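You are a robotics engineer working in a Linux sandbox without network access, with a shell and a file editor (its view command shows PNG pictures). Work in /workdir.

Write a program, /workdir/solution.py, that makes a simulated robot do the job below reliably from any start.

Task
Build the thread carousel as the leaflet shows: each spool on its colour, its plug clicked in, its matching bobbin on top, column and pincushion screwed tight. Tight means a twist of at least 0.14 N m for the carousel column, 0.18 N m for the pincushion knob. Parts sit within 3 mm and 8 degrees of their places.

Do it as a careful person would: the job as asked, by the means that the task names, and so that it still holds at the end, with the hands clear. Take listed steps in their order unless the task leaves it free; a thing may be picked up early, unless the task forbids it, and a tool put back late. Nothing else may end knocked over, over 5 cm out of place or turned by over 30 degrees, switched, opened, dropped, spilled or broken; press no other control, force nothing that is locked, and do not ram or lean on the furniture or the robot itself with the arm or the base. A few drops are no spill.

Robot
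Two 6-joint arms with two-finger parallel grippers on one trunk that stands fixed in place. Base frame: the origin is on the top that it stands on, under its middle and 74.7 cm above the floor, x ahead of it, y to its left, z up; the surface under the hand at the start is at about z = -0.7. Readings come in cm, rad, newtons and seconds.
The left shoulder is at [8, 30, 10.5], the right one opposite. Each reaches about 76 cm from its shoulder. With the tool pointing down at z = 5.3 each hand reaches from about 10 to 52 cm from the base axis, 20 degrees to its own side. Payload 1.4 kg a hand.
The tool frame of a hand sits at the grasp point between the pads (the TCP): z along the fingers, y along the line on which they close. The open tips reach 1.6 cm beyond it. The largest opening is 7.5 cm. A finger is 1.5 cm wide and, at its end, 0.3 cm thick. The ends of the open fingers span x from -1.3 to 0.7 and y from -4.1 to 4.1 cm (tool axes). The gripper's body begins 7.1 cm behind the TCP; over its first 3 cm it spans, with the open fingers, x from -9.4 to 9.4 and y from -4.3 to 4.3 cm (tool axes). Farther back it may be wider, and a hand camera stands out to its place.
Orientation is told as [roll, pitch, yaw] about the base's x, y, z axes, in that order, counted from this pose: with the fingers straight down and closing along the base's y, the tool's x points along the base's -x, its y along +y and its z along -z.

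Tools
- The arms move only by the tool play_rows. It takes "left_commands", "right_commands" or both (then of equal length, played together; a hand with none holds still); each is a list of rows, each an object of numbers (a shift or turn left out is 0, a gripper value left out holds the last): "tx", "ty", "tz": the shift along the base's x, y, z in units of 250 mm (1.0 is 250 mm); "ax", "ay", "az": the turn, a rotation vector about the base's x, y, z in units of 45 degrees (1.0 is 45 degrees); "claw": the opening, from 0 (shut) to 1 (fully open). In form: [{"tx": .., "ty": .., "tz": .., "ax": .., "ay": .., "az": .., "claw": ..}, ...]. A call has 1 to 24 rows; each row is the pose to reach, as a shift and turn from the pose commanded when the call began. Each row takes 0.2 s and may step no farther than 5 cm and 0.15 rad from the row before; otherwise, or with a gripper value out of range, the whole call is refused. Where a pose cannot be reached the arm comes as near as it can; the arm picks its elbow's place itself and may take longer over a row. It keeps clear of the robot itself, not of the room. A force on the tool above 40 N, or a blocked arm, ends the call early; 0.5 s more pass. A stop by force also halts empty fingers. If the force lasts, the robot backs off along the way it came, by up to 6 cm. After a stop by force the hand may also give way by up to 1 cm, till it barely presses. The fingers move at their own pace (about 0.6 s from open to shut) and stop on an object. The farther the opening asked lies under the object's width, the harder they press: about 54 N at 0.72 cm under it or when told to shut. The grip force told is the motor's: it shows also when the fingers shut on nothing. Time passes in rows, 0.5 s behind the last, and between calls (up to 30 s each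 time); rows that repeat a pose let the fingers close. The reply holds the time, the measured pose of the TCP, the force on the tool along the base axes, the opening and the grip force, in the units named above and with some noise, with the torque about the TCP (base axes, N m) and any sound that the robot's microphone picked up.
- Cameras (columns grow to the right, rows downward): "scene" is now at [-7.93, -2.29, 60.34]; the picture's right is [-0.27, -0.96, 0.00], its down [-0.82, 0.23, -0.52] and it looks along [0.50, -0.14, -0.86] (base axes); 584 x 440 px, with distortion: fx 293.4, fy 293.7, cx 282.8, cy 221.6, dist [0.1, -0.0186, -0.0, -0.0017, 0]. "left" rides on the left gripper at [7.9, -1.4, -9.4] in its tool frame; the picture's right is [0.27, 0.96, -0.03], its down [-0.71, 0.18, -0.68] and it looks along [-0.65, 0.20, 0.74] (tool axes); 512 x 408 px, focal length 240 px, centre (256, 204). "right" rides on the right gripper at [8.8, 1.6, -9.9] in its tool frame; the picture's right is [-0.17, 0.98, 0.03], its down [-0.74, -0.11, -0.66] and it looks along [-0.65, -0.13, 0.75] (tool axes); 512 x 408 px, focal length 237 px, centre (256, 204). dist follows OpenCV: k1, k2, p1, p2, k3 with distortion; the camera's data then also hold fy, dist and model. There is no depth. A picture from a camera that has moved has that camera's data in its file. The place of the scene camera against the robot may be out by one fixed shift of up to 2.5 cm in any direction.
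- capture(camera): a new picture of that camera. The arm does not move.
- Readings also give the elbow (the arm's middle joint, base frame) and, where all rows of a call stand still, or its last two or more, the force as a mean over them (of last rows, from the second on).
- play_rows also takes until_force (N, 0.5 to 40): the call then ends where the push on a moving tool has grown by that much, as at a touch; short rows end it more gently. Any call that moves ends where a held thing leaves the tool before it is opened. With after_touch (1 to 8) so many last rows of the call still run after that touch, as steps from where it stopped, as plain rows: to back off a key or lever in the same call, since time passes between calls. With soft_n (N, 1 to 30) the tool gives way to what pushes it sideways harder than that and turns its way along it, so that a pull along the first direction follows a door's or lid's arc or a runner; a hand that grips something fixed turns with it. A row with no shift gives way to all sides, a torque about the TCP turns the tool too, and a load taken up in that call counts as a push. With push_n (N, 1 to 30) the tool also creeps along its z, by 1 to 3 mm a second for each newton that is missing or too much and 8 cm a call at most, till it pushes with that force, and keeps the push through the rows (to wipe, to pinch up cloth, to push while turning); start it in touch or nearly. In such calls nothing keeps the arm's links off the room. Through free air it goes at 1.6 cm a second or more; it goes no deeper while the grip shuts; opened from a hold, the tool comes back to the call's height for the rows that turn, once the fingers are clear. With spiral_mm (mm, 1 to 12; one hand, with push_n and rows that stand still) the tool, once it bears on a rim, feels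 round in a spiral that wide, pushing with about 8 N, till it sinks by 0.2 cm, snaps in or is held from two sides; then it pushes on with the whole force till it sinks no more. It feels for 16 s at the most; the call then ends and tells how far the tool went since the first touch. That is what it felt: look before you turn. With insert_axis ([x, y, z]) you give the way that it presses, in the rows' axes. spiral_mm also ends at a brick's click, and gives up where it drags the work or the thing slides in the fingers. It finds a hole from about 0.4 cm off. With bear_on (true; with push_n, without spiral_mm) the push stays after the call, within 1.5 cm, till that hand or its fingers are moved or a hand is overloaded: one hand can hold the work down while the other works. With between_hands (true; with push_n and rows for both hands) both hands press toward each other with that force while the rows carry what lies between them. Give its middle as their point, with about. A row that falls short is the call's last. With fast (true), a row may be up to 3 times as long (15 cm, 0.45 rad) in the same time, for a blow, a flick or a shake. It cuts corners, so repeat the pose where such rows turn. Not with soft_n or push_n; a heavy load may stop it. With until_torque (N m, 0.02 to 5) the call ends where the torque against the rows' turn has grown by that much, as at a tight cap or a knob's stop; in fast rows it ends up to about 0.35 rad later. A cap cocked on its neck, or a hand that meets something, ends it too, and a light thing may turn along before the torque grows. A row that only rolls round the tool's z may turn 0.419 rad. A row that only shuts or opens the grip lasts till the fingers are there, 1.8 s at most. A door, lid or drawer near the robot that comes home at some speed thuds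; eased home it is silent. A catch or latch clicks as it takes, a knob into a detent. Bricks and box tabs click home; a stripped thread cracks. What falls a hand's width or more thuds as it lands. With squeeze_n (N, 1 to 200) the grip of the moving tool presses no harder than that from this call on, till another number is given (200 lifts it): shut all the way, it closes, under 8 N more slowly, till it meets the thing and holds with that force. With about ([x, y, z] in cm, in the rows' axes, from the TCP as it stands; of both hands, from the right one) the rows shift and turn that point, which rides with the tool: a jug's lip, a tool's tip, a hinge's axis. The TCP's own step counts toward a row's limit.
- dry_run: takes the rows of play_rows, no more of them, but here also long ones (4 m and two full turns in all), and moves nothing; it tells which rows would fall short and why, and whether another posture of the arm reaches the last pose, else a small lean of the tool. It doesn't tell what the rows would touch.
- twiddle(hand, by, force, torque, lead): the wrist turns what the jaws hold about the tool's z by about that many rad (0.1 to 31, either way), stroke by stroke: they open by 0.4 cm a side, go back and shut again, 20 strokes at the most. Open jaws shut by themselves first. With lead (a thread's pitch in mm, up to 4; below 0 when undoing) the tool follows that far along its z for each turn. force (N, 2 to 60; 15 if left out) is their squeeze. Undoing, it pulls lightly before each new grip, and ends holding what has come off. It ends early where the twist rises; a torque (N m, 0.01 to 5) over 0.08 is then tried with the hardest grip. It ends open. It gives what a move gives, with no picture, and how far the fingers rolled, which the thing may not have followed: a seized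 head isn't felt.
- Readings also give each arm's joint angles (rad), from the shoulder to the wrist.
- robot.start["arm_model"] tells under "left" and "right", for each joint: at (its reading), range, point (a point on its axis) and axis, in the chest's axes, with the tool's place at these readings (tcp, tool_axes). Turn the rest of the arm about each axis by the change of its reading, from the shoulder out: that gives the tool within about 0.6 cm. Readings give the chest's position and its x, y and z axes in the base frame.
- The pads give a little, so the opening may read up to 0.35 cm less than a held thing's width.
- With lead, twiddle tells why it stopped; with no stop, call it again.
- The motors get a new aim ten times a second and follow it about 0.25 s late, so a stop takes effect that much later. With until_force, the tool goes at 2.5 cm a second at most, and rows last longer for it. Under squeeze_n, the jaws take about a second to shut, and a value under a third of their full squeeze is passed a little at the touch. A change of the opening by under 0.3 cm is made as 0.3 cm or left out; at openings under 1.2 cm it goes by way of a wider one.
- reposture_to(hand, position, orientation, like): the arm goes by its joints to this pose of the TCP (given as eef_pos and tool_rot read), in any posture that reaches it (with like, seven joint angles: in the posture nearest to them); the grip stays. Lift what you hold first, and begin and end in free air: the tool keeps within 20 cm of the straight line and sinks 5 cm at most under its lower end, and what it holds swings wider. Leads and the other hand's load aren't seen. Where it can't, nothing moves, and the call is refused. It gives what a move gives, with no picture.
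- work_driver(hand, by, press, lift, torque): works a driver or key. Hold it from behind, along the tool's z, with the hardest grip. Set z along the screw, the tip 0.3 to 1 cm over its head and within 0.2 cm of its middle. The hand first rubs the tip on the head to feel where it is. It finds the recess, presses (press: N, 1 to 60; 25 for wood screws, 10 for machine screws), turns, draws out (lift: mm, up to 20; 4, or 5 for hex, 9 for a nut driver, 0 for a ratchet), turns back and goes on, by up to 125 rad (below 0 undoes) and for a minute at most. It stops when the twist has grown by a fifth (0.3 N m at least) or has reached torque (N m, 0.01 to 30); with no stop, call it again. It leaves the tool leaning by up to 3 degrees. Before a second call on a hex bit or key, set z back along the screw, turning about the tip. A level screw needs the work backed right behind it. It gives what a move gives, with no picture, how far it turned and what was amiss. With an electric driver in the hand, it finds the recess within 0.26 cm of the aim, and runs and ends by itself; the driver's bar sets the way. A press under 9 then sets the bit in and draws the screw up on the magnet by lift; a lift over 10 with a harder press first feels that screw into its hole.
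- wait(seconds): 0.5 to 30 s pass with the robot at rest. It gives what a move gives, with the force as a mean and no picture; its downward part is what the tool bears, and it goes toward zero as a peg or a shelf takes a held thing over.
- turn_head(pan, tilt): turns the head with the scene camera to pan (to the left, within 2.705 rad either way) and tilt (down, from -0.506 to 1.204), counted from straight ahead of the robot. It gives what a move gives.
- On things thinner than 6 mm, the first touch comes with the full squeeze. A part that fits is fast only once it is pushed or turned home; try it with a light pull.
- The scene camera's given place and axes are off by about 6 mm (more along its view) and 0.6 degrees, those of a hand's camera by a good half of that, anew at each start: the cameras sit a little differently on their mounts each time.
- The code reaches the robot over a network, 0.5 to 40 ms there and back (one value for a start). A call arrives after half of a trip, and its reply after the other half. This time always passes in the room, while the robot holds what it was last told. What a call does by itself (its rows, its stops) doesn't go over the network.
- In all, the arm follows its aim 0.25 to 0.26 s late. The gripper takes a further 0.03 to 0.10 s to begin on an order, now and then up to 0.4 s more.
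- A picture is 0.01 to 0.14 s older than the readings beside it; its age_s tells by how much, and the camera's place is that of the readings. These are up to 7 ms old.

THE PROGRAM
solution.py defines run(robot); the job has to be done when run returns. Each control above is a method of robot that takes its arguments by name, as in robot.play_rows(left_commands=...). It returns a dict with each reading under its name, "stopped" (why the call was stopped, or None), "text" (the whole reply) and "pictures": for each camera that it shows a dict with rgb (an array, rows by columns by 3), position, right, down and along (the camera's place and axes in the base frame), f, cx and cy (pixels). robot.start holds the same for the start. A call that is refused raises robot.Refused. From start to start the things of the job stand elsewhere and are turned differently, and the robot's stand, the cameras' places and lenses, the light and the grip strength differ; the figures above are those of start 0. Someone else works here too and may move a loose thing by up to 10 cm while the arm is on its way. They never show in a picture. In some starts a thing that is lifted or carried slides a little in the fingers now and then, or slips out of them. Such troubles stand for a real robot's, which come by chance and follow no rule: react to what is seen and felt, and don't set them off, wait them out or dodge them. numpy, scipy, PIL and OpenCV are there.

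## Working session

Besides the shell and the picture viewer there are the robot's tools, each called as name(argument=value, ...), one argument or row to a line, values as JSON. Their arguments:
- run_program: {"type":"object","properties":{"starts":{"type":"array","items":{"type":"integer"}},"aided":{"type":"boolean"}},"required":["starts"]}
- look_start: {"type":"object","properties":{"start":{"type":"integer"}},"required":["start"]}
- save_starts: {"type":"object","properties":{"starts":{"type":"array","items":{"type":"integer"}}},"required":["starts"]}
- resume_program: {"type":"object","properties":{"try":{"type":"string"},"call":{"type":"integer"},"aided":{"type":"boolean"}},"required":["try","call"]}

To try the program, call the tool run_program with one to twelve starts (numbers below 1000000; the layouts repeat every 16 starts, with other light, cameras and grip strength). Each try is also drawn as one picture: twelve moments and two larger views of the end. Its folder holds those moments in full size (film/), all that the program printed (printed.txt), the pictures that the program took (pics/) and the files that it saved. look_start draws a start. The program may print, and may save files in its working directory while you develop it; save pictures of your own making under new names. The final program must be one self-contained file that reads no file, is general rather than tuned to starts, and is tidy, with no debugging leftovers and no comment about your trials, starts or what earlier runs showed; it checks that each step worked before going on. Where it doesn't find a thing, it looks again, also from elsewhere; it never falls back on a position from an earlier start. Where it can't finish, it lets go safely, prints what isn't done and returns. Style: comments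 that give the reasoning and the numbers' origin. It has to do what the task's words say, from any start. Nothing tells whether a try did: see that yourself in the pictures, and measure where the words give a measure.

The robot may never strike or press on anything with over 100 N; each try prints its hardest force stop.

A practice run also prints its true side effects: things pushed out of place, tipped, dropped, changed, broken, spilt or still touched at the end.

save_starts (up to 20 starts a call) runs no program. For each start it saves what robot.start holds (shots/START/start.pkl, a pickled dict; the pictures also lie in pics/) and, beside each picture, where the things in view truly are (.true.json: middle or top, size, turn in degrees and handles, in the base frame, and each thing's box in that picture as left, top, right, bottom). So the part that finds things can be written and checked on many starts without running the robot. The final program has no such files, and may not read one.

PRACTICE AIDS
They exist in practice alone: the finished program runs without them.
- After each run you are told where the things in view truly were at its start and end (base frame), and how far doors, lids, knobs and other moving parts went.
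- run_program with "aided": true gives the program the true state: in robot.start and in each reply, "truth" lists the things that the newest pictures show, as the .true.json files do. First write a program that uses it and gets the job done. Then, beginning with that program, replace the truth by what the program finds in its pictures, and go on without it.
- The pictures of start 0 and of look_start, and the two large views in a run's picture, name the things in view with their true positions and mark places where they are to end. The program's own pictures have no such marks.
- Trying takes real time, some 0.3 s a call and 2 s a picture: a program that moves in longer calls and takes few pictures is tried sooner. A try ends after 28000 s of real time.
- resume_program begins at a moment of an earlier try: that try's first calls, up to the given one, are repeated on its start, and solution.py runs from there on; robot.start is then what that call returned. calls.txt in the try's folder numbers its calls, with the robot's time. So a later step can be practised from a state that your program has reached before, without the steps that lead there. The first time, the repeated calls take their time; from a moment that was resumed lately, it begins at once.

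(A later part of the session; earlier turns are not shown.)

```bash
cd /workdir && wc -l src/* && cat src/00_head* && cat src/40_arm*
```

```text
   113 src/00_head.py
   168 src/10_shapes.py
   274 src/20_view.py
   122 src/30_kin.py
   399 src/40_arm.py
   174 src/50_rig.py
   279 src/60_bench.py
   174 src/70_plan.py
   140 src/80_hand.py
   335 src/90_build.py
  2178 total
"""Builds the thread carousel: column, spools, plugs, bobbins, thimble, dish, pincushion knob."""
import collections
import contextlib
import copy
import itertools

import cv2
import numpy as np
from scipy.optimize import least_squares
from scipy.spatial import ConvexHull
from scipy.spatial.transform import Rotation

EX, EY, EZ = np.eye(3)
DOWN = np.diag([-1.0, 1.0, -1.0])  # the tool's axes with the fingers straight down
DEG = np.pi / 180


# ---------------------------------------------------------------- geometry

def turn(vector):
    return cv2.Rodrigues(np.asarray(vector, float))[0]


def turn_of(matrix):
    return Rotation.from_matrix(matrix).as_rotvec()


def norm(v):
    return np.linalg.norm(v, axis=-1)


def unit(v):
    v = np.asarray(v, float)
    return v / np.maximum(norm(v), 1e-12)[..., None]


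def wrap(angle):
    return (angle + np.pi) % (2 * np.pi) - np.pi


def heading(angle):
    return np.stack([np.cos(angle), np.sin(angle), 0 * angle], -1)


def swing(a, b):
    """The smallest rotation that takes direction a to direction b."""
    axis = np.cross(a, b)
    angle = np.arctan2(norm(axis), a @ b)
    return turn(unit(axis if norm(axis) > 1e-9 else np.cross(a, [0.6, 0.64, 0.48])) * angle)


class Pose:
    """A place p and axes R (as columns); a @ b chains poses, a(points) maps points."""

    def __init__(self, p=(0, 0, 0), R=np.eye(3)):
        self.p, self.R = np.array(p, float), np.array(R, float)

    def __matmul__(self, other):
        return Pose(self(other.p), self.R @ other.R)

    def __call__(self, points):
        return np.asarray(points) @ self.R.T + self.p

    @property
    def inv(self):
        return Pose(-self.p @ self.R, self.R.T)

    @property
    def axis(self):
        return self.R[:, 2]

    def shifted(self, shift):
        return Pose(self.p + shift, self.R)

    def turned(self, vector, about):
        R = turn(vector)
        return Pose(about + R @ (self.p - about), R @ self.R)

    def toward(self, other, share):
        return Pose(self.p + share * (other.p - self.p), turn(share * turn_of(other.R @ self.R.T)) @ self.R)

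    def angle_to(self, other):
        return np.arccos(np.clip((np.sum(self.R * other.R) - 1) / 2, -1, 1))


def lattice(reach, step, a=EX, b=EY):
    """Shifts in the plane of a and b, within reach of zero."""
    ticks = np.arange(-int(reach / step), int(reach / step) + 1) * step
    u, v = (m.reshape(-1, 1) for m in np.meshgrid(ticks, ticks))
    shifts = u * a + v * b
    return shifts[norm(shifts) <= reach + 1e-9]


def chain(corners, step):
    """Points along a line of corners, and the line's direction at each."""
    points, tangents = [], []
    corners = np.asarray(corners, float)
    for a, b in zip(corners, corners[1:]):
        n = max(1, round(norm(b - a) / step))
        points.append(a + np.outer((np.arange(n) + 0.5) / n, b - a))
        tangents.append(np.tile(unit(b - a), (n, 1)))
    return np.vstack(points), np.vstack(tangents)


def ring(centre, radius, step):
    angles = np.linspace(0, 2 * np.pi, max(8, round(2 * np.pi * radius / step)), endpoint=False)
    return centre + radius * heading(angles), heading(angles + np.pi / 2)


def joined(outlines):
    points, tangents = zip(*outlines)
    return np.vstack(points), np.vstack(tangents)


# ---------------------------------------------------------------- an arm

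class Setback(Exception):
    """A step didn't work out; the caller looks again and starts it anew."""


class NoWay(Setback):
    """The arm can't get there; it hasn't moved."""


STIFFNESS = np.array([80, 80, 80, 10, 10, 10])  # N m for each rad that a joint is behind its aim


def hiddenness(spots, eyes, solids):
    """For lines of sight: 0 if one passes the solids by 1.2 cm, up to 1.5 if it goes through one."""
    points = np.linspace(spots, eyes, 12)[1:-1]
    return np.clip(1.2 - np.min([solid.distance(points) for solid in solids], (0, 1)), 0, 1.5)


class Arm:
    """Moves one hand by its true pose on the mat.

    The readings are off by how the arm is mounted and by a fixed angle in each joint (mount and offsets, fitted to
    the pictures), and by some play and sag (residue, taken from the latest picture).
    """

    def __init__(self, rig, side):
        start = rig.robot.start
        self.rig, self.side = rig, side
        self.inward = 1 if side == 'right' else -1  # the sense of a bearing toward the other arm
        self.chain = Chain(start['arm_model'][side], np.array(start['chest position']))
        self.home = self.posture
        self.aim = self.reading  # rows count from the pose last commanded, which the robot doesn't tell
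        self.sure = False  # whether that guess has been checked
        self.mount, self.offsets, self.residue = rig.stand, np.zeros(6), Pose()
        self.records = []  # postures as read, each with the hand's pose as seen
        self.camera = self.reading.inv @ View(start['pictures'][side]).pose
        self.shapes = {}
        self.held, self.grip, self.planned = None, None, None  # the thing in the fingers; its pose in tool axes, true and meant

    def value(self, name):
        return self.rig.state[f'{self.side}_{name}']

    @property
    def other(self):
        return next(arm for arm in self.rig.arms if arm is not self)

    @property
    def gap(self):
        return self.value('finger_gap')

    @property
    def reading(self):
        return Pose(self.value('eef_pos'), Rotation.from_euler('xyz', self.value('tool_rot')).as_matrix() @ DOWN)

    @property
    def posture(self):
        reading = self.reading
        return self.chain.posture(reading.p, reading.R)

    @property
    def pose(self):
        return Pose(*self.places(self.posture))

    @property
    def foot(self):
        return self.mount(self.chain.foot)

    def places(self, postures):
        """The hand's true place and axes at postures as read."""
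        p, R = self.chain.tool(postures + self.offsets)
        return self.mount(p) + self.residue.p, self.residue.R @ self.mount.R @ R

    def postures(self, poses):
        """The postures, as read, at which the hand truly has these poses."""
        back = self.mount.inv
        p, R = np.array([pose.p for pose in poses]), np.array([pose.R for pose in poses])
        return self.chain.posture(back(p - self.residue.p), back.R @ self.residue.R.T @ R) - self.offsets

    def margin(self, postures):
        return np.minimum(self.chain.margin(postures), self.chain.margin(postures + self.offsets))

    def shape(self, gap=None):
        gap = round(self.gap if gap is None else gap, 1)
        if gap not in self.shapes:
            self.shapes[gap] = HandShape(gap, self.camera)
        return self.shapes[gap]

    # ---- clearance

    def limbs(self, posture=None):
        """The arm as solids, for the other one to keep clear of: its links, then its hand."""
        posture = self.posture if posture is None else posture
        shoulder, elbow, wrist, hub = self.mount(self.chain.joints(posture))
        hand, hinge = Pose(*self.places(posture)), self.mount.R @ self.chain.hinge(posture)
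        return [Solid.rod(shoulder, elbow, 4.5), Solid.rod(elbow, wrist, 6), Solid.rod(wrist, hub, 4),
                Solid.rod(hub, hub + 6 * hinge, 3.5), Solid.rod(hub, hand((-4.4, 0, -11)), 3.5),
                Solid.rod(hand((-2, 0, -12)), hand(self.camera.p), 2.4),
                Solid(hand @ Pose((-4, 0, -6.5)), 5.4, self.gap / 2 + 4, 4),
                Solid(hand @ Pose((-1.7, 0, -0.5)), 2.4, self.gap / 2 + 1, 2.1)]

    def clearance(self, postures, solids, gap=None, load=None):
        """How near the hand, its wrist and its load come to the solids and to the arm's own foot and upper link."""
        balls = self.shape(gap).balls
        if load is not None:
            balls = np.vstack([balls, np.c_[load, np.zeros(len(load))]])
        p, R = self.places(postures)
        joints = self.mount(self.chain.joints(postures))
        motor = joints[:, 3] + 5.5 * self.chain.hinge(postures) @ self.mount.R.T
        forearm = [joints[:, 1] * share + joints[:, 2] * (1 - share) for share in (0, 0.3, 0.65, 1)]
        points = np.concatenate([p[:, None] + balls[:, :3] @ R.transpose(0, 2, 1), np.stack([motor] + forearm, 1)], 1)
        radii = np.r_[balls[:, 3], 4, 4, 5, 6, 6]
        link = unit(joints[:, 1] - joints[:, 0])[:, None]
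        hand = points[:, :-4] - joints[:, :1]
        along = np.clip((hand * link).sum(2), 0, self.chain.lengths[0])[..., None]
        # The robot keeps the hand out of a box round its foot; the sizes are where dry_run draws the line, plus 0.5 cm.
        foot = Solid(self.mount @ Pose(self.chain.foot), 4.0, 10.5, 6.4).distance(points[:, :-4])
        nearest = (np.minimum(np.minimum(norm(hand - along * link) - 3.2, norm(hand) - 4.1), foot) - radii[:-4]).min(1)
        for solid in solids:
            rows = np.minimum(solid.distance(p - 7 * R[:, :, 2]) - 15, solid.distance(joints[:, 2]) - 32) < nearest
            if rows.any():
                nearest[rows] = np.minimum(nearest[rows], (solid.distance(points[rows]) - radii).min(1))
        return nearest

    def load(self):
        """Points over the held thing, in tool axes."""
        return None if self.held is None else np.vstack([s.corners()[::3] for s in self.held.shape.solids(self.grip)])

    # ---- moving

    def rows(self, postures):
        p, R = self.chain.tool(np.array(postures))
        turns = turn_of(R @ self.aim.R.T)
        for before, vector in zip(turns, turns[1:]):  # the robot blends the vectors, so they must not flip at half a turn
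            if norm(vector - before) > np.pi:
                vector -= 2 * np.pi * unit(vector)
        moves = np.c_[(p - self.aim.p) / 25, turns / (45 * DEG)]
        return [dict(zip(('tx', 'ty', 'tz', 'ax', 'ay', 'az'), move)) for move in moves.tolist()]

    def play(self, postures, gap=None, **options):
        """Commands postures, one a row. Where a move is cut short, the robot counts anew from where both hands are."""
        for first in range(0, len(postures), 24):
            batch = postures[first:first + 24]
            rows = self.rows(batch)
            if gap is not None:
                rows[1:] = [dict(row, claw=float(np.clip(gap / WIDEST, 0, 1))) for row in rows[1:]]
            reply = self.rig.call('play_rows', **{f'{self.side}_commands': rows}, **options)
            trouble = reply['stopped'] or next((reply[key] for key in reply if 'out of reach' in key), None)
            self.aim = Pose(*self.chain.tool(batch[-1]))
            for arm in self.rig.arms if trouble else ():
                arm.aim, arm.sure = arm.reading, False
            if self.held and self.gap < 0.15:
                thing, self.held = self.held, None
                thing.last = Pose((*self.pose.p[:2], thing.last.p[2]), thing.last.R)
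                raise Setback(f'the {thing} slipped out of the fingers')
            if trouble:
                raise Setback(f'the {self.side} arm stopped: {trouble}')

    def paced(self, stops, pace=1.0):
        """Postures along straight lines in joint space, no farther apart than a row may step (5 cm, 0.15 rad)."""
        postures = []
        for a, b in zip(stops, stops[1:]):
            p, R = self.chain.tool(np.linspace(a, b, 13))
            angle = norm(turn_of(R[1:] @ R[:-1].transpose(0, 2, 1))).max()
            count = int(12 * max(norm(np.diff(p, axis=0)).max() / 4.5, angle / 0.14) / pace) + 1
            postures += list(np.linspace(a, b, count + 1)[1:])
        return np.array(postures)

    @property
    def aimed(self):
        return self.chain.posture(self.aim.p, self.aim.R)

    def routes(self, start, goal):
        """Ways to try, as postures to pass: straight, lifted from the shoulder, by the rest posture, then by chance."""
        def lifted(posture, by):
            return posture - by * np.eye(6)[1]

        def drawn_in(posture, roll):
            return np.r_[posture[0], self.rest[1:5], roll]

        yield []
        for by in (0.12, 0.25, 0.4, -0.25, 0.6, -0.5):
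            yield [lifted((start + goal) / 2, by)]
            yield [lifted(start, by), lifted(goal, by)]
        yield [drawn_in(start, start[5]), drawn_in(goal, goal[5])]
        chance = np.random.default_rng(0)
        for wide in np.linspace(0.15, 0.7, 120):
            yield [lifted(end, wide / 2) + wide * chance.normal(size=6) * [0.5, 0.5, 0.7, 0.7, 0.7, 1] for end in (start, goal)]

    def travel(self, goal, gap=None):
        """Takes the arm to a posture by a way that keeps 2 cm from everything, or what its two ends allow."""
        start, load, solids = self.aimed, self.load(), self.rig.obstacles() + self.other.limbs()
        if gap and gap < self.gap - 0.15:  # the fingers close first and open last, so that the hand travels narrow
            self.play([start] * 2, gap)
        if self.other.held is not None:
            solids += self.other.held.shape.solids(self.other.pose @ self.other.grip)
        ends = self.clearance(np.array([start, goal]), solids, load=load)
        best = (-FAR, None)
        for stops in self.routes(start, goal) if ends[1] > -0.5 else ():
            stops = [start, *(np.clip(stop, self.chain.low + 0.05, self.chain.high - 0.05) for stop in stops), goal]
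            way = self.paced(stops, 0.4)
            gone = np.cumsum(norm(np.diff(self.chain.tool(np.vstack([start, way]))[0], axis=0)))
            wanted = np.minimum(2.0, np.minimum(ends[0] + 0.15 * gone, ends[1] + 0.15 * (gone[-1] - gone)) - 0.3)
            spare = (self.clearance(way, solids, load=load) - wanted).min()
            if spare > max(best[0], -1.0) and self.can_do(way[np.linspace(0, len(way) - 1, min(len(way), 24)).astype(int)]):
                best = (spare, stops)
            if best[0] >= 0:
                break
        if best[1] is None:
            raise NoWay(f'the {self.side} arm finds no free way')
        way = [start, *self.paced(best[1])]
        self.play([*way[:-1], goal + 0.3 * (way[-2] - goal), goal])  # the last step is split, to come in gently
        if gap and gap > self.gap + 0.15:
            self.play([goal] * 2, gap)
        if not self.sure:  # in free air, the hand comes to rest at the commanded pose
            self.shake_down([goal])
            self.aim, self.sure = self.reading, True

    def can_do(self, postures):
        """Asks the robot, which knows its own body better than the solids here."""
        try:
            reply = self.rig.robot.dry_run(**{f'{self.side}_commands': self.rows(postures)})
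        except self.rig.robot.Refused:
            return False
        return not any('fall short' in key for key in reply)

    @property
    def rest(self):
        """Drawn back and raised, the hand over the arm's own part of the mat."""
        return np.array([0.15 * self.inward, -2.25, 2.0, -0.25, 0, 0])

    def park(self):
        if norm(self.aimed - self.rest) > 0.08:
            with contextlib.suppress(NoWay):  # the other arm then has to get round it
                self.travel(self.rest)

    def line(self, goal, step=1.5):
        """Postures along the straight line to a pose."""
        start = self.pose
        if start.angle_to(goal) > 0.5:
            raise Setback('a short move would turn the hand farther than was planned')
        count = int(max(norm(goal.p - start.p) / step, start.angle_to(goal) / 0.09)) + 1
        postures = self.postures([start.toward(goal, (k + 1) / count) for k in range(count)])
        return np.clip(postures, self.chain.low, self.chain.high - 0.025)

    @property
    def dead_band(self):
        """How far friction holds each joint short of its aim (rad), as read after slow moves. It grows with the load."""
        reach = norm((self.chain.joints(self.aimed)[3] - self.chain.foot)[:2])
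        return np.array([0.006, 0.004 + 0.00033 * reach, 0.011, 0.011, 0.011, 0.009])

    def track(self, postures, **options):
        """Passes through postures, each joint aimed ahead by what its friction holds it back."""
        lead = 0.8 * self.dead_band * np.tanh(np.diff(np.vstack([self.posture, postures]), axis=0) / 0.002)
        aims = np.clip(postures + lead, self.chain.low, self.chain.high)
        self.play(self.paced([self.aimed, *aims], 3 if options.get('fast') else 1), **options)

    def glide(self, goal, step=1.5):
        self.track(self.line(goal, step))

    def draw_up(self, height):
        """Raises the hand, and where the arm's own foot is in the way, takes it outward too."""
        out = unit((self.pose.p - self.foot) * [1, 1, 0])
        goals = [self.pose.shifted(height * unit(EZ + slant * out)) for slant in (0, 0.4, 1, 2.5, -0.5)]
        self.glide(next((goal for goal in goals if self.can_do(self.line(goal, 0.8))), goals[0]), 0.8)

    def follow(self, poses, **options):
        self.track(self.postures(poses[1:]), **options)

    def push(self, posture, force):
        """Bears down with a force (N) on what the hand touches at a posture: each joint is aimed ahead by its share."""
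        aim = posture - force * self.chain.jacobian(posture, self.chain.tool(posture)[0])[:, 2] / 100 / STIFFNESS
        self.play(self.paced([*np.linspace(self.aimed, aim, 4), *self.shiver([aim, aim], 0.8, 0.4)]))

    def twist(self):
        """The clockwise twist on what the hand grips (N m): the mean of the torque told and of what the roll joint's lag
        behind its aim amounts to. Both hold about 0.08 N m of the joint's own friction."""
        return (self.value('moment')[2] + STIFFNESS[5] * (self.aimed - self.posture)[5] / -self.pose.axis[2]) / 2 - 0.08

    def shiver(self, postures, first, last):
        """Aims that swing about the postures by so many dead bands. This keeps each joint in the middle of its band,
        and the fingertips some 0.7 mm from their aim instead of 5. Neighbouring joints swing against each other."""
        size = np.linspace(first, last, len(postures)) * (-1.0) ** np.arange(len(postures))
        return [*(postures + np.outer(size, self.dead_band * [1, 1, -1, 1, -1, 1])), postures[-1]]

    def shake_down(self, postures):
        self.play(self.paced([self.aimed, *postures[:-1], *self.shiver([postures[-1]] * 11, 2.2, 0.8)]))

    def settle(self, goal):
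        """Brings the hand exactly to a nearby pose. A small miss is mostly chance, a large one mostly the load's sag."""
        postures, miss = self.line(goal), FAR
        for _ in range(3):
            self.shake_down(postures)
            before, miss = miss, norm((self.reading.p - self.aim.p) * [1, 1, 0.6])
            note('settle', _, self.reading.p - self.aim.p, self.value('ft_force'))
            if miss > 0.8 * before > 0.2:  # no better, so it rests on something
                self.sure = False
                break
            self.aim, postures = self.aim.toward(self.reading, np.clip(3 * miss, 0.3, 0.85)), postures[-1:]
            if miss < 0.14:
                break

    def sink(self, goal, stir=0.0):
        """Creeps straight to a pose, or round it at a radius."""
        circle = stir * heading(np.arange(10) * 36 * DEG)
        postures = self.postures([goal.shifted(shift) for shift in circle] + [goal]) if stir else self.line(goal, 0.14)
        lead = 0.2 * self.dead_band * np.tanh((postures[-1] - self.posture) / 0.005)
        self.play(self.paced([self.aimed, *self.shiver([*(postures + lead), postures[-1], postures[-1]], 1.6, 1.3)]))

    def fingers(self, gap, squeeze=None):
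        """Opens or shuts the fingers, after taking any strain off the arm."""
        self.play([self.posture] * 2, gap, **({'squeeze_n': squeeze} if squeeze else {}))

    # ---- seeing

    def look(self):
        """Takes a picture, and from the mat's lines in it learns where the hand truly is."""
        view = self.view_of(self.rig.robot.capture(camera=self.side)['pictures'][self.side], self.posture)
        if view.anchored and self.records:
            hand = view.pose @ self.camera.inv
            if len(self.records) < 30 and min(norm(view.posture - posture) for posture, _ in self.records) > 0.4:
                self.records.append((view.posture, hand))
                self.calibrate()
            self.is_at(hand)
        return view

    def screen(self, view):
        """Marks what the gripper, the furniture and the arms hide in a picture."""
        view.sight = np.minimum(view.frame(), self.shape().sight(view))
        card = self.rig.stand @ self.rig.leaflet
        v, u = np.nonzero(view.patch(card(CARD), 4))
        depth = (card.p - view.pose.p) @ card.R[:, 0] / (view.rays(np.c_[u, v]) @ view.pose.R.T @ card.R[:, 0])
        view.sight[v, u] = np.minimum(view.sight[v, u], depth)
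        for solid in self.rig.fixtures() + self.other.limbs()[:6] + self.limbs(view.posture)[:1]:
            view.screen(solid.corners())

    def view_of(self, picture, posture):
        """A picture taken at a posture, with the camera's pose from the mat's lines if they show."""
        view = View(picture)
        view.arm, view.posture, view.pose = self, posture, Pose(*self.places(posture)) @ self.camera
        self.screen(view)
        strokes = strokes_of(view.rgb)
        places = view.on_plane(strokes.mean(1), 0)
        strokes = strokes[view.shows(places) & self.rig.on_mat(places)] if len(strokes) else strokes
        seen = pose_on_grid(view, strokes, *((0.3, 0.01) if self.records else (1.5, 0.07)))
        view.pose, view.anchored = seen or view.pose, seen is not None
        return view

    def calibrate(self):
        """Fits the arm's mount and its joints' offsets to the records; what is left is about 1 mm and 0.3 degrees."""
        postures, hands = zip(*self.records)
        seen_p, seen_R = np.array([hand.p for hand in hands]), np.array([hand.R for hand in hands])
        self.residue = Pose()

        def misses(x):
            self.mount = self.rig.stand.turned(x[3:6] * DEG, self.rig.stand(self.chain.foot)).shifted(x[:3])
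            self.offsets = x[6:] * [0.1, 0.5, 0.5, 3, 3, 3] * DEG
            p, R = self.places(np.array(postures))
            return np.r_[x, (p - seen_p).ravel() / 0.12, turn_of(R @ seen_R.transpose(0, 2, 1)).ravel() / 0.005]

        self.misses = misses(least_squares(misses, np.zeros(12), loss='soft_l1', f_scale=2, max_nfev=12).x)

    def look_at(self, spot, distance, avoid=None, slant=0.0):
        """Takes a picture of a spot, if it can at a slant from straight above, and away from a direction to avoid."""
        ray = unit([-0.5, 0, 0.87])  # in tool axes: passes just before the fingertips
        axes = [turn(tilt) @ turn(yaw * EZ) @ DOWN for tilt in lattice(0.75, 0.25) for yaw in np.arange(18) * 20 * DEG]
        poses = [Pose(spot - R @ (self.camera.p + distance * ray), R) for R in axes]
        postures, rays = self.postures(poses), np.array(axes) @ ray
        cost = np.abs(np.arccos(-rays[:, 2]) - slant) * (1 + 3 * slant) + 0.12 * norm(postures - self.posture)
        if avoid is not None:
            cost -= 3 * np.minimum(norm(rays - avoid), 0.6)
        solids = self.rig.obstacles() + self.other.limbs()
        cost += hiddenness(spot - 3.5 * rays, spot - distance * rays, solids)
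        for k in [k for k in np.argsort(cost) if self.margin(postures[k]) > 0.08][:60]:
            if self.clearance(postures[k:k + 1], solids, load=self.load())[0] > 3:
                try:
                    self.travel(postures[k], None if self.held else WIDEST)
                    return self.look()
                except NoWay:
                    continue

    def is_at(self, pose):
        self.residue = Pose()
        model = self.pose
        self.residue = Pose(pose.p - model.p, pose.R @ model.R.T)

    def find_camera(self, pictures):
        """The camera sits some mm from where its data say; the open fingers in its pictures tell where."""
        fingers = Wire([chain(side, 0.15) for side in pair(FINGER_OUTLINE, self.gap)])
        views = [View(picture) for picture in pictures]
        for view in views:
            view.pose = self.camera
        guesses = [Pose(self.camera.axis * k) for k in np.arange(-1.2, 1.3, 0.3)]
        shifts = lattice(1.2, 0.06, *self.camera.R.T[:2])
        pose = max((view.search(fingers, guesses, shifts, blur=2)[0] for view in views[:3]), key=lambda r: r[0])[1]
        pose = fit(views, fingers, pose, [0.4] * 3 + [0.003] * 3, Pose(), reaches=(5, 3, 2, 1.5, 1.5))
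        self.finger_score = [view.scores(fingers, pose)[0] for view in views], pose.p
        self.camera, self.shapes = pose.inv @ self.camera, {}
```

```bash
cd /workdir && cat src/70_plan*
```

```text
# ---------------------------------------------------------------- choosing grips

# Where the pads pinch each kind (cm over its foot), how far back from the fingertips, and the opening to come with.
PINCH = {'column': (6.6, 0.8, 4.8), 'spool': (3.3, 0.8, 5.0), 'plug': (1.9, 0.45, 3.2), 'bobbin': (0.65, 0.4, 3.6),
         'thimble': (1.15, 0.55, 3.4), 'dish': (0.85, 0.5, 7.4), 'knob': (2.5, 0.7, 5.9)}
LEANS = [*range(-140, 141, 10), -65, -55]


def upright(pose):
    return abs(pose.axis[2]) > 0.9


def square(pose, across):
    """A round thing's pose, spun about its own axis until its y points as near a direction as it can."""
    x = unit(np.cross(across, pose.axis))
    return Pose(pose.p, np.array([x, np.cross(pose.axis, x), pose.axis]).T)


def grounded(thing, pose):
    """A pose raised or lowered until the thing just touches the mat."""
    radii, heights = thing.shape.profile.T
    return Pose((*pose.p[:2], (radii * norm(pose.axis[:2]) - heights * pose.axis[2]).max()), pose.R)


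class Grip(Pose):
    """A thing's pose in tool axes, with the opening to come with."""

    def __init__(self, pose, gap):
        super().__init__(pose.p, pose.R)
        self.gap = gap


def grip_of(thing, lean, height=None):
    """The grip in which the fingers close across a thing's axis and lean against that axis.

    At lean 0 the hand comes from the thing's top; below 0 its camera's side sinks toward the thing's foot.
    """
    usual, back, gap = PINCH[thing.kind]
    aside = 0.15 + np.clip(lean / 80, -0.35, 0.35) * (thing.shape.height < 1.5)  # flat things go in the tips' low corner
    return Grip((Pose(thing.shape.at(height or usual), turn(lean * DEG * EY) @ DOWN) @ Pose((aside, 0, back - TIP))).inv, gap)


def rough_grips(plug):
    """Shallow grips of a lying plug from any side, to fetch it out of a corner. The pads may turn it as they close."""
    frame, grips = square(plug.pose, np.cross(EZ, plug.pose.axis)), []
    for yaw, bank, lean in itertools.product(range(0, 360, 10), range(-16, 17, 8), range(-40, 41, 10)):
        axes = Rotation.from_euler('ZXY', (yaw, bank, lean), degrees=True).as_matrix() @ DOWN
        grip = (Pose(frame(PLUG.at(PINCH['plug'][0])), axes) @ Pose((0.15 + lean / 130, 0, 0.3 - abs(bank) / 200 - TIP))).inv @ frame
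        grips.append(Grip(grip, round(2.4 + (PLUG.height - 2 * PLUG.radius) * grip.axis[1] ** 2, 1)))
    return sorted(grips, key=lambda grip: grip.gap)


class Grasp:
    """One arm's way to hold a thing at some place; across is the direction of the thing's y there."""

    def __init__(self, arm, thing, grip, across, cost):
        self.arm, self.thing, self.grip, self.across, self.cost = arm, thing, grip, across, cost

    def hand(self, pose):
        return square(pose, self.across) @ self.grip.inv


def hand_costs(arm, hands, gap, lift, spot, solids, watched=True):
    """How awkward each pose of a hand is that works at a spot and comes straight down by lift; inf if it won't do."""
    low, high = arm.postures(hands), arm.postures([hand.shifted(lift * EZ) for hand in hands])
    margin, rise = np.minimum(arm.margin(low), arm.margin(high)), np.array([hand.axis[2] for hand in hands])
    able = np.nonzero((margin > 0.06) & (norm(low - high) < 1.5) & (rise < -0.2))[0]
    costs = np.full(len(hands), np.inf)
    if len(able):
        under = [solid for solid in solids if solid.distance(np.r_[spot[:2], solid.pose.p[2]]) < 0]
        around = [solid for solid in solids if solid not in under] + arm.other.limbs(arm.other.rest)
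        free = np.minimum(arm.clearance(low[able], around, gap), arm.clearance(high[able], around, gap))
        balls = arm.shape(gap).balls
        points = np.array([hands[k](balls[:, :3]) for k in able])
        over = np.min([solid.distance(points) for solid in under], 0) - balls[:, 3]
        free = np.minimum(free, over[:, balls[:, 2] < -3].min(1) - 0.2)  # the tips are meant to come near what is under
        # The hand's camera should see the spot, and from above: a level view can't tell how far off things are.
        eyes = np.array([hands[k](arm.camera.p) for k in able])
        level = np.maximum([0.45 + hands[k].R[2] @ arm.camera.axis for k in able], 0)
        blind = 2 * hiddenness(spot, eyes, around) + 6 * level ** 2
        cost = (0.6 / np.clip(free, 0.1, 3) + 0.1 / np.minimum(margin[able], 0.5) + 0.1 * low[able, 5] ** 2
                + 0.7 * (1 + rise[able]) + 0.03 * max(norm(spot - arm.foot) - 42, 0) + watched * blind)
        costs[able] = np.where((free > 0.2) & (over.min(1) > 0.04), cost, np.inf)
    return costs


def grasps(arm, thing, pose, grips, lift, solids):
    """For each of the grips that will do, the best grasp of a thing at a pose."""
    if upright(pose):
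        directions = heading(np.arange(24) * 15 * DEG)
        grips = [grip for grip in grips if grip.axis[2] * pose.axis[2] < -0.2]
    else:
        directions = np.outer([1, -1], unit(np.cross(EZ, pose.axis)))
    frames, found = [square(pose, across) for across in directions], {}
    for gap, group in itertools.groupby(grips, lambda grip: grip.gap):
        group = list(group)
        hands = [frame @ back for back in (grip.inv for grip in group) for frame in frames]
        costs = hand_costs(arm, hands, gap, lift, pose.p, solids).reshape(len(group), -1) + 2 * min(abs(group[0].axis[1]), 0.6)
        costs += arm.rig.chance.uniform(0, max(thing.setbacks - 1, 0), costs.shape)  # don't keep failing in the same way
        found.update({grip: Grasp(arm, thing, grip, directions[row.argmin()], row.min())
                      for grip, row in zip(group, costs) if row.min() < np.inf})
    return found


def best_pair(picks, places):
    """Cost, pick and place of the best way to carry in one grip, from each arm's grasps at both ends."""
    pairs = [(pick[grip].cost + place[grip].cost, pick[grip], place[grip])
             for pick, place in zip(picks, places) for grip in pick if grip in place]
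    return min(pairs, key=lambda pair: pair[0], default=(np.inf, None, None))


def stopovers(rig, thing, start, takers, solids):
    """Poses like a given one on free parts of the mat, within easy reach of the arms that are to take it from there."""
    spots = rig.mat_spots()
    spots = spots[(rig.stand.inv(spots)[:, 0] > 11) & (np.abs(rig.stand.inv(spots)[:, 1]) < 42)]
    size = max(thing.shape.radius, thing.shape.height / 2 * (not upright(start)))
    room = np.min([solid.distance(spots + 0.5 * EZ) for solid in solids[1:]], 0) - size
    poses = []
    for arm in takers:
        far = np.maximum(norm(spots - arm.other.foot) - 42, 0) * (norm(start.p - arm.foot) > 50)
        worth = np.minimum(room, 7) - 0.2 * np.abs(norm(spots - arm.foot) - 29) - 0.3 * far - 0.05 * norm(spots - start.p)
        worth[room < 2.5] = -np.inf
        for _ in range(7):
            spot = spots[worth.argmax()]
            if worth.max() > -np.inf:
                worth[norm(spots - spot) < 7] = -np.inf
                pose = grounded(thing, Pose(spot, start.R))
                poses += [pose.turned(yaw * DEG * EZ, spot) for yaw in range(0, 1 if abs(pose.axis[2]) > 0.99 else 360, 20)]
    return poses


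def next_carry(rig, thing, goal=None, lift=0):
    """The next carry on a thing's way to a goal: the pick, the place, and the stopover (None if it goes straight).

    A stopover on the mat hands it to the other arm, or turns it so that one grip can then stand it up.
    Without a goal, it just gets the thing out of the way.
    """
    solids, start = rig.obstacles([thing]), thing.pose
    grips = [grip_of(thing, lean) for lean in LEANS if upright(start) or abs(lean) >= 20]

    def at(pose, choices=(grips, grips), lift=3):
        return [grasps(arm, thing, pose, choice, lift, solids) if pose else {} for arm, choice in zip(rig.arms, choices)]

    picks, places = at(start), at(goal, lift=lift)
    best = (*best_pair(picks, places), None)
    if best[0] > (2.6 if upright(start) else 3.4):  # else two carries can't be the easier way
        if thing.kind == 'plug' and all(grasp.cost > 2 for pick in picks for grasp in pick.values()):
            for pick, rough in zip(picks, at(start, [rough_grips(thing)] * 2)):
                pick.update({grasp.grip: grasp for grasp in sorted(rough.values(), key=lambda grasp: grasp.cost)[:12]})
        able = [arm for arm, pick in zip(rig.arms, picks) if pick]
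        poses = stopovers(rig, thing, start, able and ([arm for arm, place in zip(rig.arms, places) if place] or able), solids)
        if goal and start.axis[2] < 0.9 and thing.kind not in ('plug', 'column'):
            # It has fallen over. So near the mat a hand can turn it by 80 degrees; from 20 it tips upright by itself.
            hinge = unit(np.cross(start.axis, EZ) + 1e-3 * EY)
            poses += stopovers(rig, thing, start.turned(min(np.arccos(start.axis[2]), 80 * DEG) * hinge, start.p), able, solids)
        for pose in poses:
            onward = min(best_pair(at(pose, places), places)[0], 20 - 15 * pose.axis[2])  # a second stopover may help
            if onward + 1.2 < best[0]:
                cost, pick, place = best_pair(picks, at(pose, picks))
                best = min(best, (0.7 * cost + onward + 0.5, pick, place, pose), key=lambda way: way[0])
    note('plan', thing, best[0], *(best[1] and (best[1].arm.side, best[1].cost, best[2].cost, np.arctan2(best[1].grip.axis[0], -best[1].grip.axis[2]) / DEG, best[1].grip.axis[1]) or ()), best[3] and best[3].p)
    return best[1] and best[1:]


def make_room(rig, thing):
    """A carry that takes a loose part away from beside a thing that no hand can get at."""
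    near = [other for other in rig.bench.things if other.kind in PINCH and other.pose and not other.seat and other is not thing]
    for other in sorted(near, key=lambda other: norm(other.pose.p - thing.pose.p) - other.pose.p[2])[:2]:
        carry = norm(other.pose.p - thing.pose.p) < 9 and next_carry(rig, other)
        if carry:
            return carry
    raise NoWay(f'neither hand can carry the {thing}')
```

```bash
cd /workdir && cat src/80_hand*
```

```text
# ---------------------------------------------------------------- seeking, taking and putting down

def look_over(rig, spot, distance, avoid=None, slant=0.0):
    """A picture of a spot from above, by the nearer hand that can take one."""
    for arm, more in itertools.product(sorted(rig.arms, key=lambda arm: norm(arm.foot - spot)), (0, 6, 13)):
        arm.other.park()
        view = arm.look_at(spot, distance + more, avoid, slant)
        if view:
            return view
    raise NoWay('neither camera can look there')


def seek(rig, thing, views=()):
    """Looks for a missing thing, each time where it is likeliest: near its last place, and where no picture shows the mat."""
    bench, spots, views = rig.bench, rig.mat_spots(), list(views)
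    odds = 0.002 + 1 / (1 + (norm(spots - thing.last.p) / 11) ** 5) if thing.last else np.ones(len(spots))
    near = np.exp(-(norm(spots[:, None] - spots) / 8) ** 2)
    for view in views:
        odds[bench.covered(spots, view)] *= 0.15
    for k in range(20):
        best = (near @ odds).argmax()
        odds *= 1 - 0.5 * near[best]  # also if the spot can't be seen
        rays = sorted((spots[best] - view.pose.p for view in views), key=norm)
        with contextlib.suppress(Setback):
            views.append(look_over(rig, spots[best], 36 if thing is bench.base else 29, unit(rays[0]) if rays else None))
            odds[bench.covered(spots, views[-1])] *= 0.15
            bench.review(views[-1])
            bench.find_all(views[-1:], [thing])
            if thing.pose and not thing.paint:  # the edge of a shadow can pass for a pale thing, but not from near by
                bench.follow(thing, look_over(rig, thing.pose.p, 19), afresh=True)
        if thing.pose:
            note('SEEK', thing, k + 1, thing.pose.p, thing.pose.axis, thing.last and thing.last.p)
            return views
    if thing is not bench.base:
        thing.last = None  # the next search favours no place
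    raise Setback(f'the {thing} is not to be found')


def hover(arm, pose, heights, gap=None):
    """Travels to above a pose, at the first of the heights that is in reach and free. The other arm makes way first."""
    postures = arm.postures([pose.shifted(height * EZ) for height in heights])
    able = arm.margin(postures) > 0.03
    if not able.any():
        raise NoWay(f'the {arm.side} arm does not reach there')
    arm.other.park()
    arm.travel(postures[able][np.minimum(arm.clearance(postures[able], arm.rig.obstacles(), gap), 0.8).argmax()], gap)


def look_round(arm):
    """A picture before the hand goes down, to see that the things round it still stand where the plan has them."""
    view = arm.look()
    for thing in arm.rig.bench.review(view):
        raise Setback(f'the {thing} has been moved')
    return view


def pick(grasp):
    arm, thing, bench = grasp.arm, grasp.thing, grasp.arm.rig.bench
    hover(arm, grasp.hand(thing.pose), (6, 4, 3), grasp.grip.gap)
    for lift in (2.2, 0):
        bench.follow(thing, look_round(arm) if lift else arm.look())
        if not arm.can_do(arm.line(grasp.hand(thing.pose), 0.8)):
            raise NoWay(f'the {arm.side} arm is in its own way at the {thing}')
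        arm.settle(grasp.hand(thing.pose).shifted(lift * EZ))
    note('at grasp', (arm.pose.inv @ thing.pose).p - grasp.grip.p)
    arm.fingers(0, 200)
    note('gap', arm.gap, arm.value('gripper_force'))
    thing.leave()
    if arm.gap < 0.3 * PINCH[thing.kind][2]:
        arm.fingers(grasp.grip.gap)
        raise Setback(f'the fingers missed the {thing}')
    # The pads centre it and square it; along them it stays as it was.
    grip = arm.pose.inv @ thing.last
    axis = unit(grip.axis * [1, 0, 1] + grasp.grip.axis * EY)
    arm.held, arm.planned = thing, grasp.grip
    arm.grip = Pose((grip.p[0], grasp.grip.p[1], grip.p[2]), swing(grasp.grip.axis, axis) @ grasp.grip.R)
    arm.glide(arm.pose.shifted(3 * EZ))


def see_grip(arm, view):
    """Measures how the thing lies in the fingers. One picture can't tell how far off it is, so that is kept."""
    hand, shape, view = view.pose @ arm.camera.inv, arm.held.shape, view.past(arm.rig.bench.solids())
    was, axes = hand @ arm.grip, hand.R @ swing(EZ, unit((arm.grip.p - arm.camera.p) * [1, 0, 1]))
    if view.share(shape, was) < 0.3:
        return
    slid = view.search(shape, [was.turned(angle * DEG * axes[:, 1], hand(0.9 * EZ)) for angle in range(-24, 25, 6)],
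                       np.outer(np.arange(-1.2, 1.21, 0.06), axes[:, 0]))[0][1]
    kept, slid = (fit([view], shape, pose, [0.08, 0.05, 0, 0.05, 0.1, 0.05], axes=axes, reaches=(4, 3, 2, 1.5, 1.5))
                  for pose in (was, slid))
    pose = slid if view.scores(shape, slid)[0] > max(view.scores(shape, kept)[0] + 0.12, 0.5) else kept
    note('SLID' if pose is slid or norm(pose.p - was.p) > .12 else 'grip', arm.held, view.scores(shape, kept)[0], view.scores(shape, slid)[0], (pose.p - was.p) @ hand.R, turn_of(swing(was.axis, pose.axis)) @ hand.R / DEG, arm.gap)
    arm.grip = hand.inv @ Pose(pose.p, swing(was.axis, pose.axis) @ was.R)


def let_go(arm):
    arm.held = None
    arm.fingers(arm.planned.gap)
    arm.glide(arm.pose.shifted(3 * EZ), 0.8)


def put_down(grasp, pose):
    arm, thing = grasp.arm, grasp.thing
    hand = grasp.hand(pose)
    hover(arm, hand, (3,))
    see_grip(arm, look_round(arm))
    hand = grounded(thing, hand @ arm.grip) @ arm.grip.inv
    arm.settle(hand.shifted(0.3 * EZ))
    arm.sink(hand.shifted(-0.2 * EZ))
    thing.pose, tipped = pose, abs(pose.axis[2] - thing.last.axis[2]) > 0.1
    let_go(arm)
    if tipped:
        thing.leave()


def set_aside(arm):
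    """Puts what a hand holds back on the mat, lying as it lay."""
    thing, solids = arm.held, arm.rig.obstacles()
    ways = [(grasp, pose) for pose in stopovers(arm.rig, thing, thing.last, [arm], solids)
            for grasp in grasps(arm, thing, pose, [arm.planned], 3, solids).values()]
    if not ways:
        raise NoWay(f'there is no place to put the {thing} down')
    put_down(*min(ways, key=lambda way: way[0].cost))


def recover(rig):
    """After a setback: draws the hands up out of the work and empties them."""
    for arm in rig.arms:
        if arm.held and arm.held.seat:  # it stays on its post: a plug would pull its spool off
            arm.held = None
        if not arm.held and arm.value('gripper_force') > 3:
            arm.fingers(arm.gap + 1.6)
        if arm.clearance(arm.posture[None], rig.obstacles(), load=arm.load())[0] < 2:
            arm.draw_up(3.5)
    if not rig.bench.base.pose:
        seek(rig, rig.bench.base)
    for arm in rig.arms:
        if arm.held:
            set_aside(arm)
```

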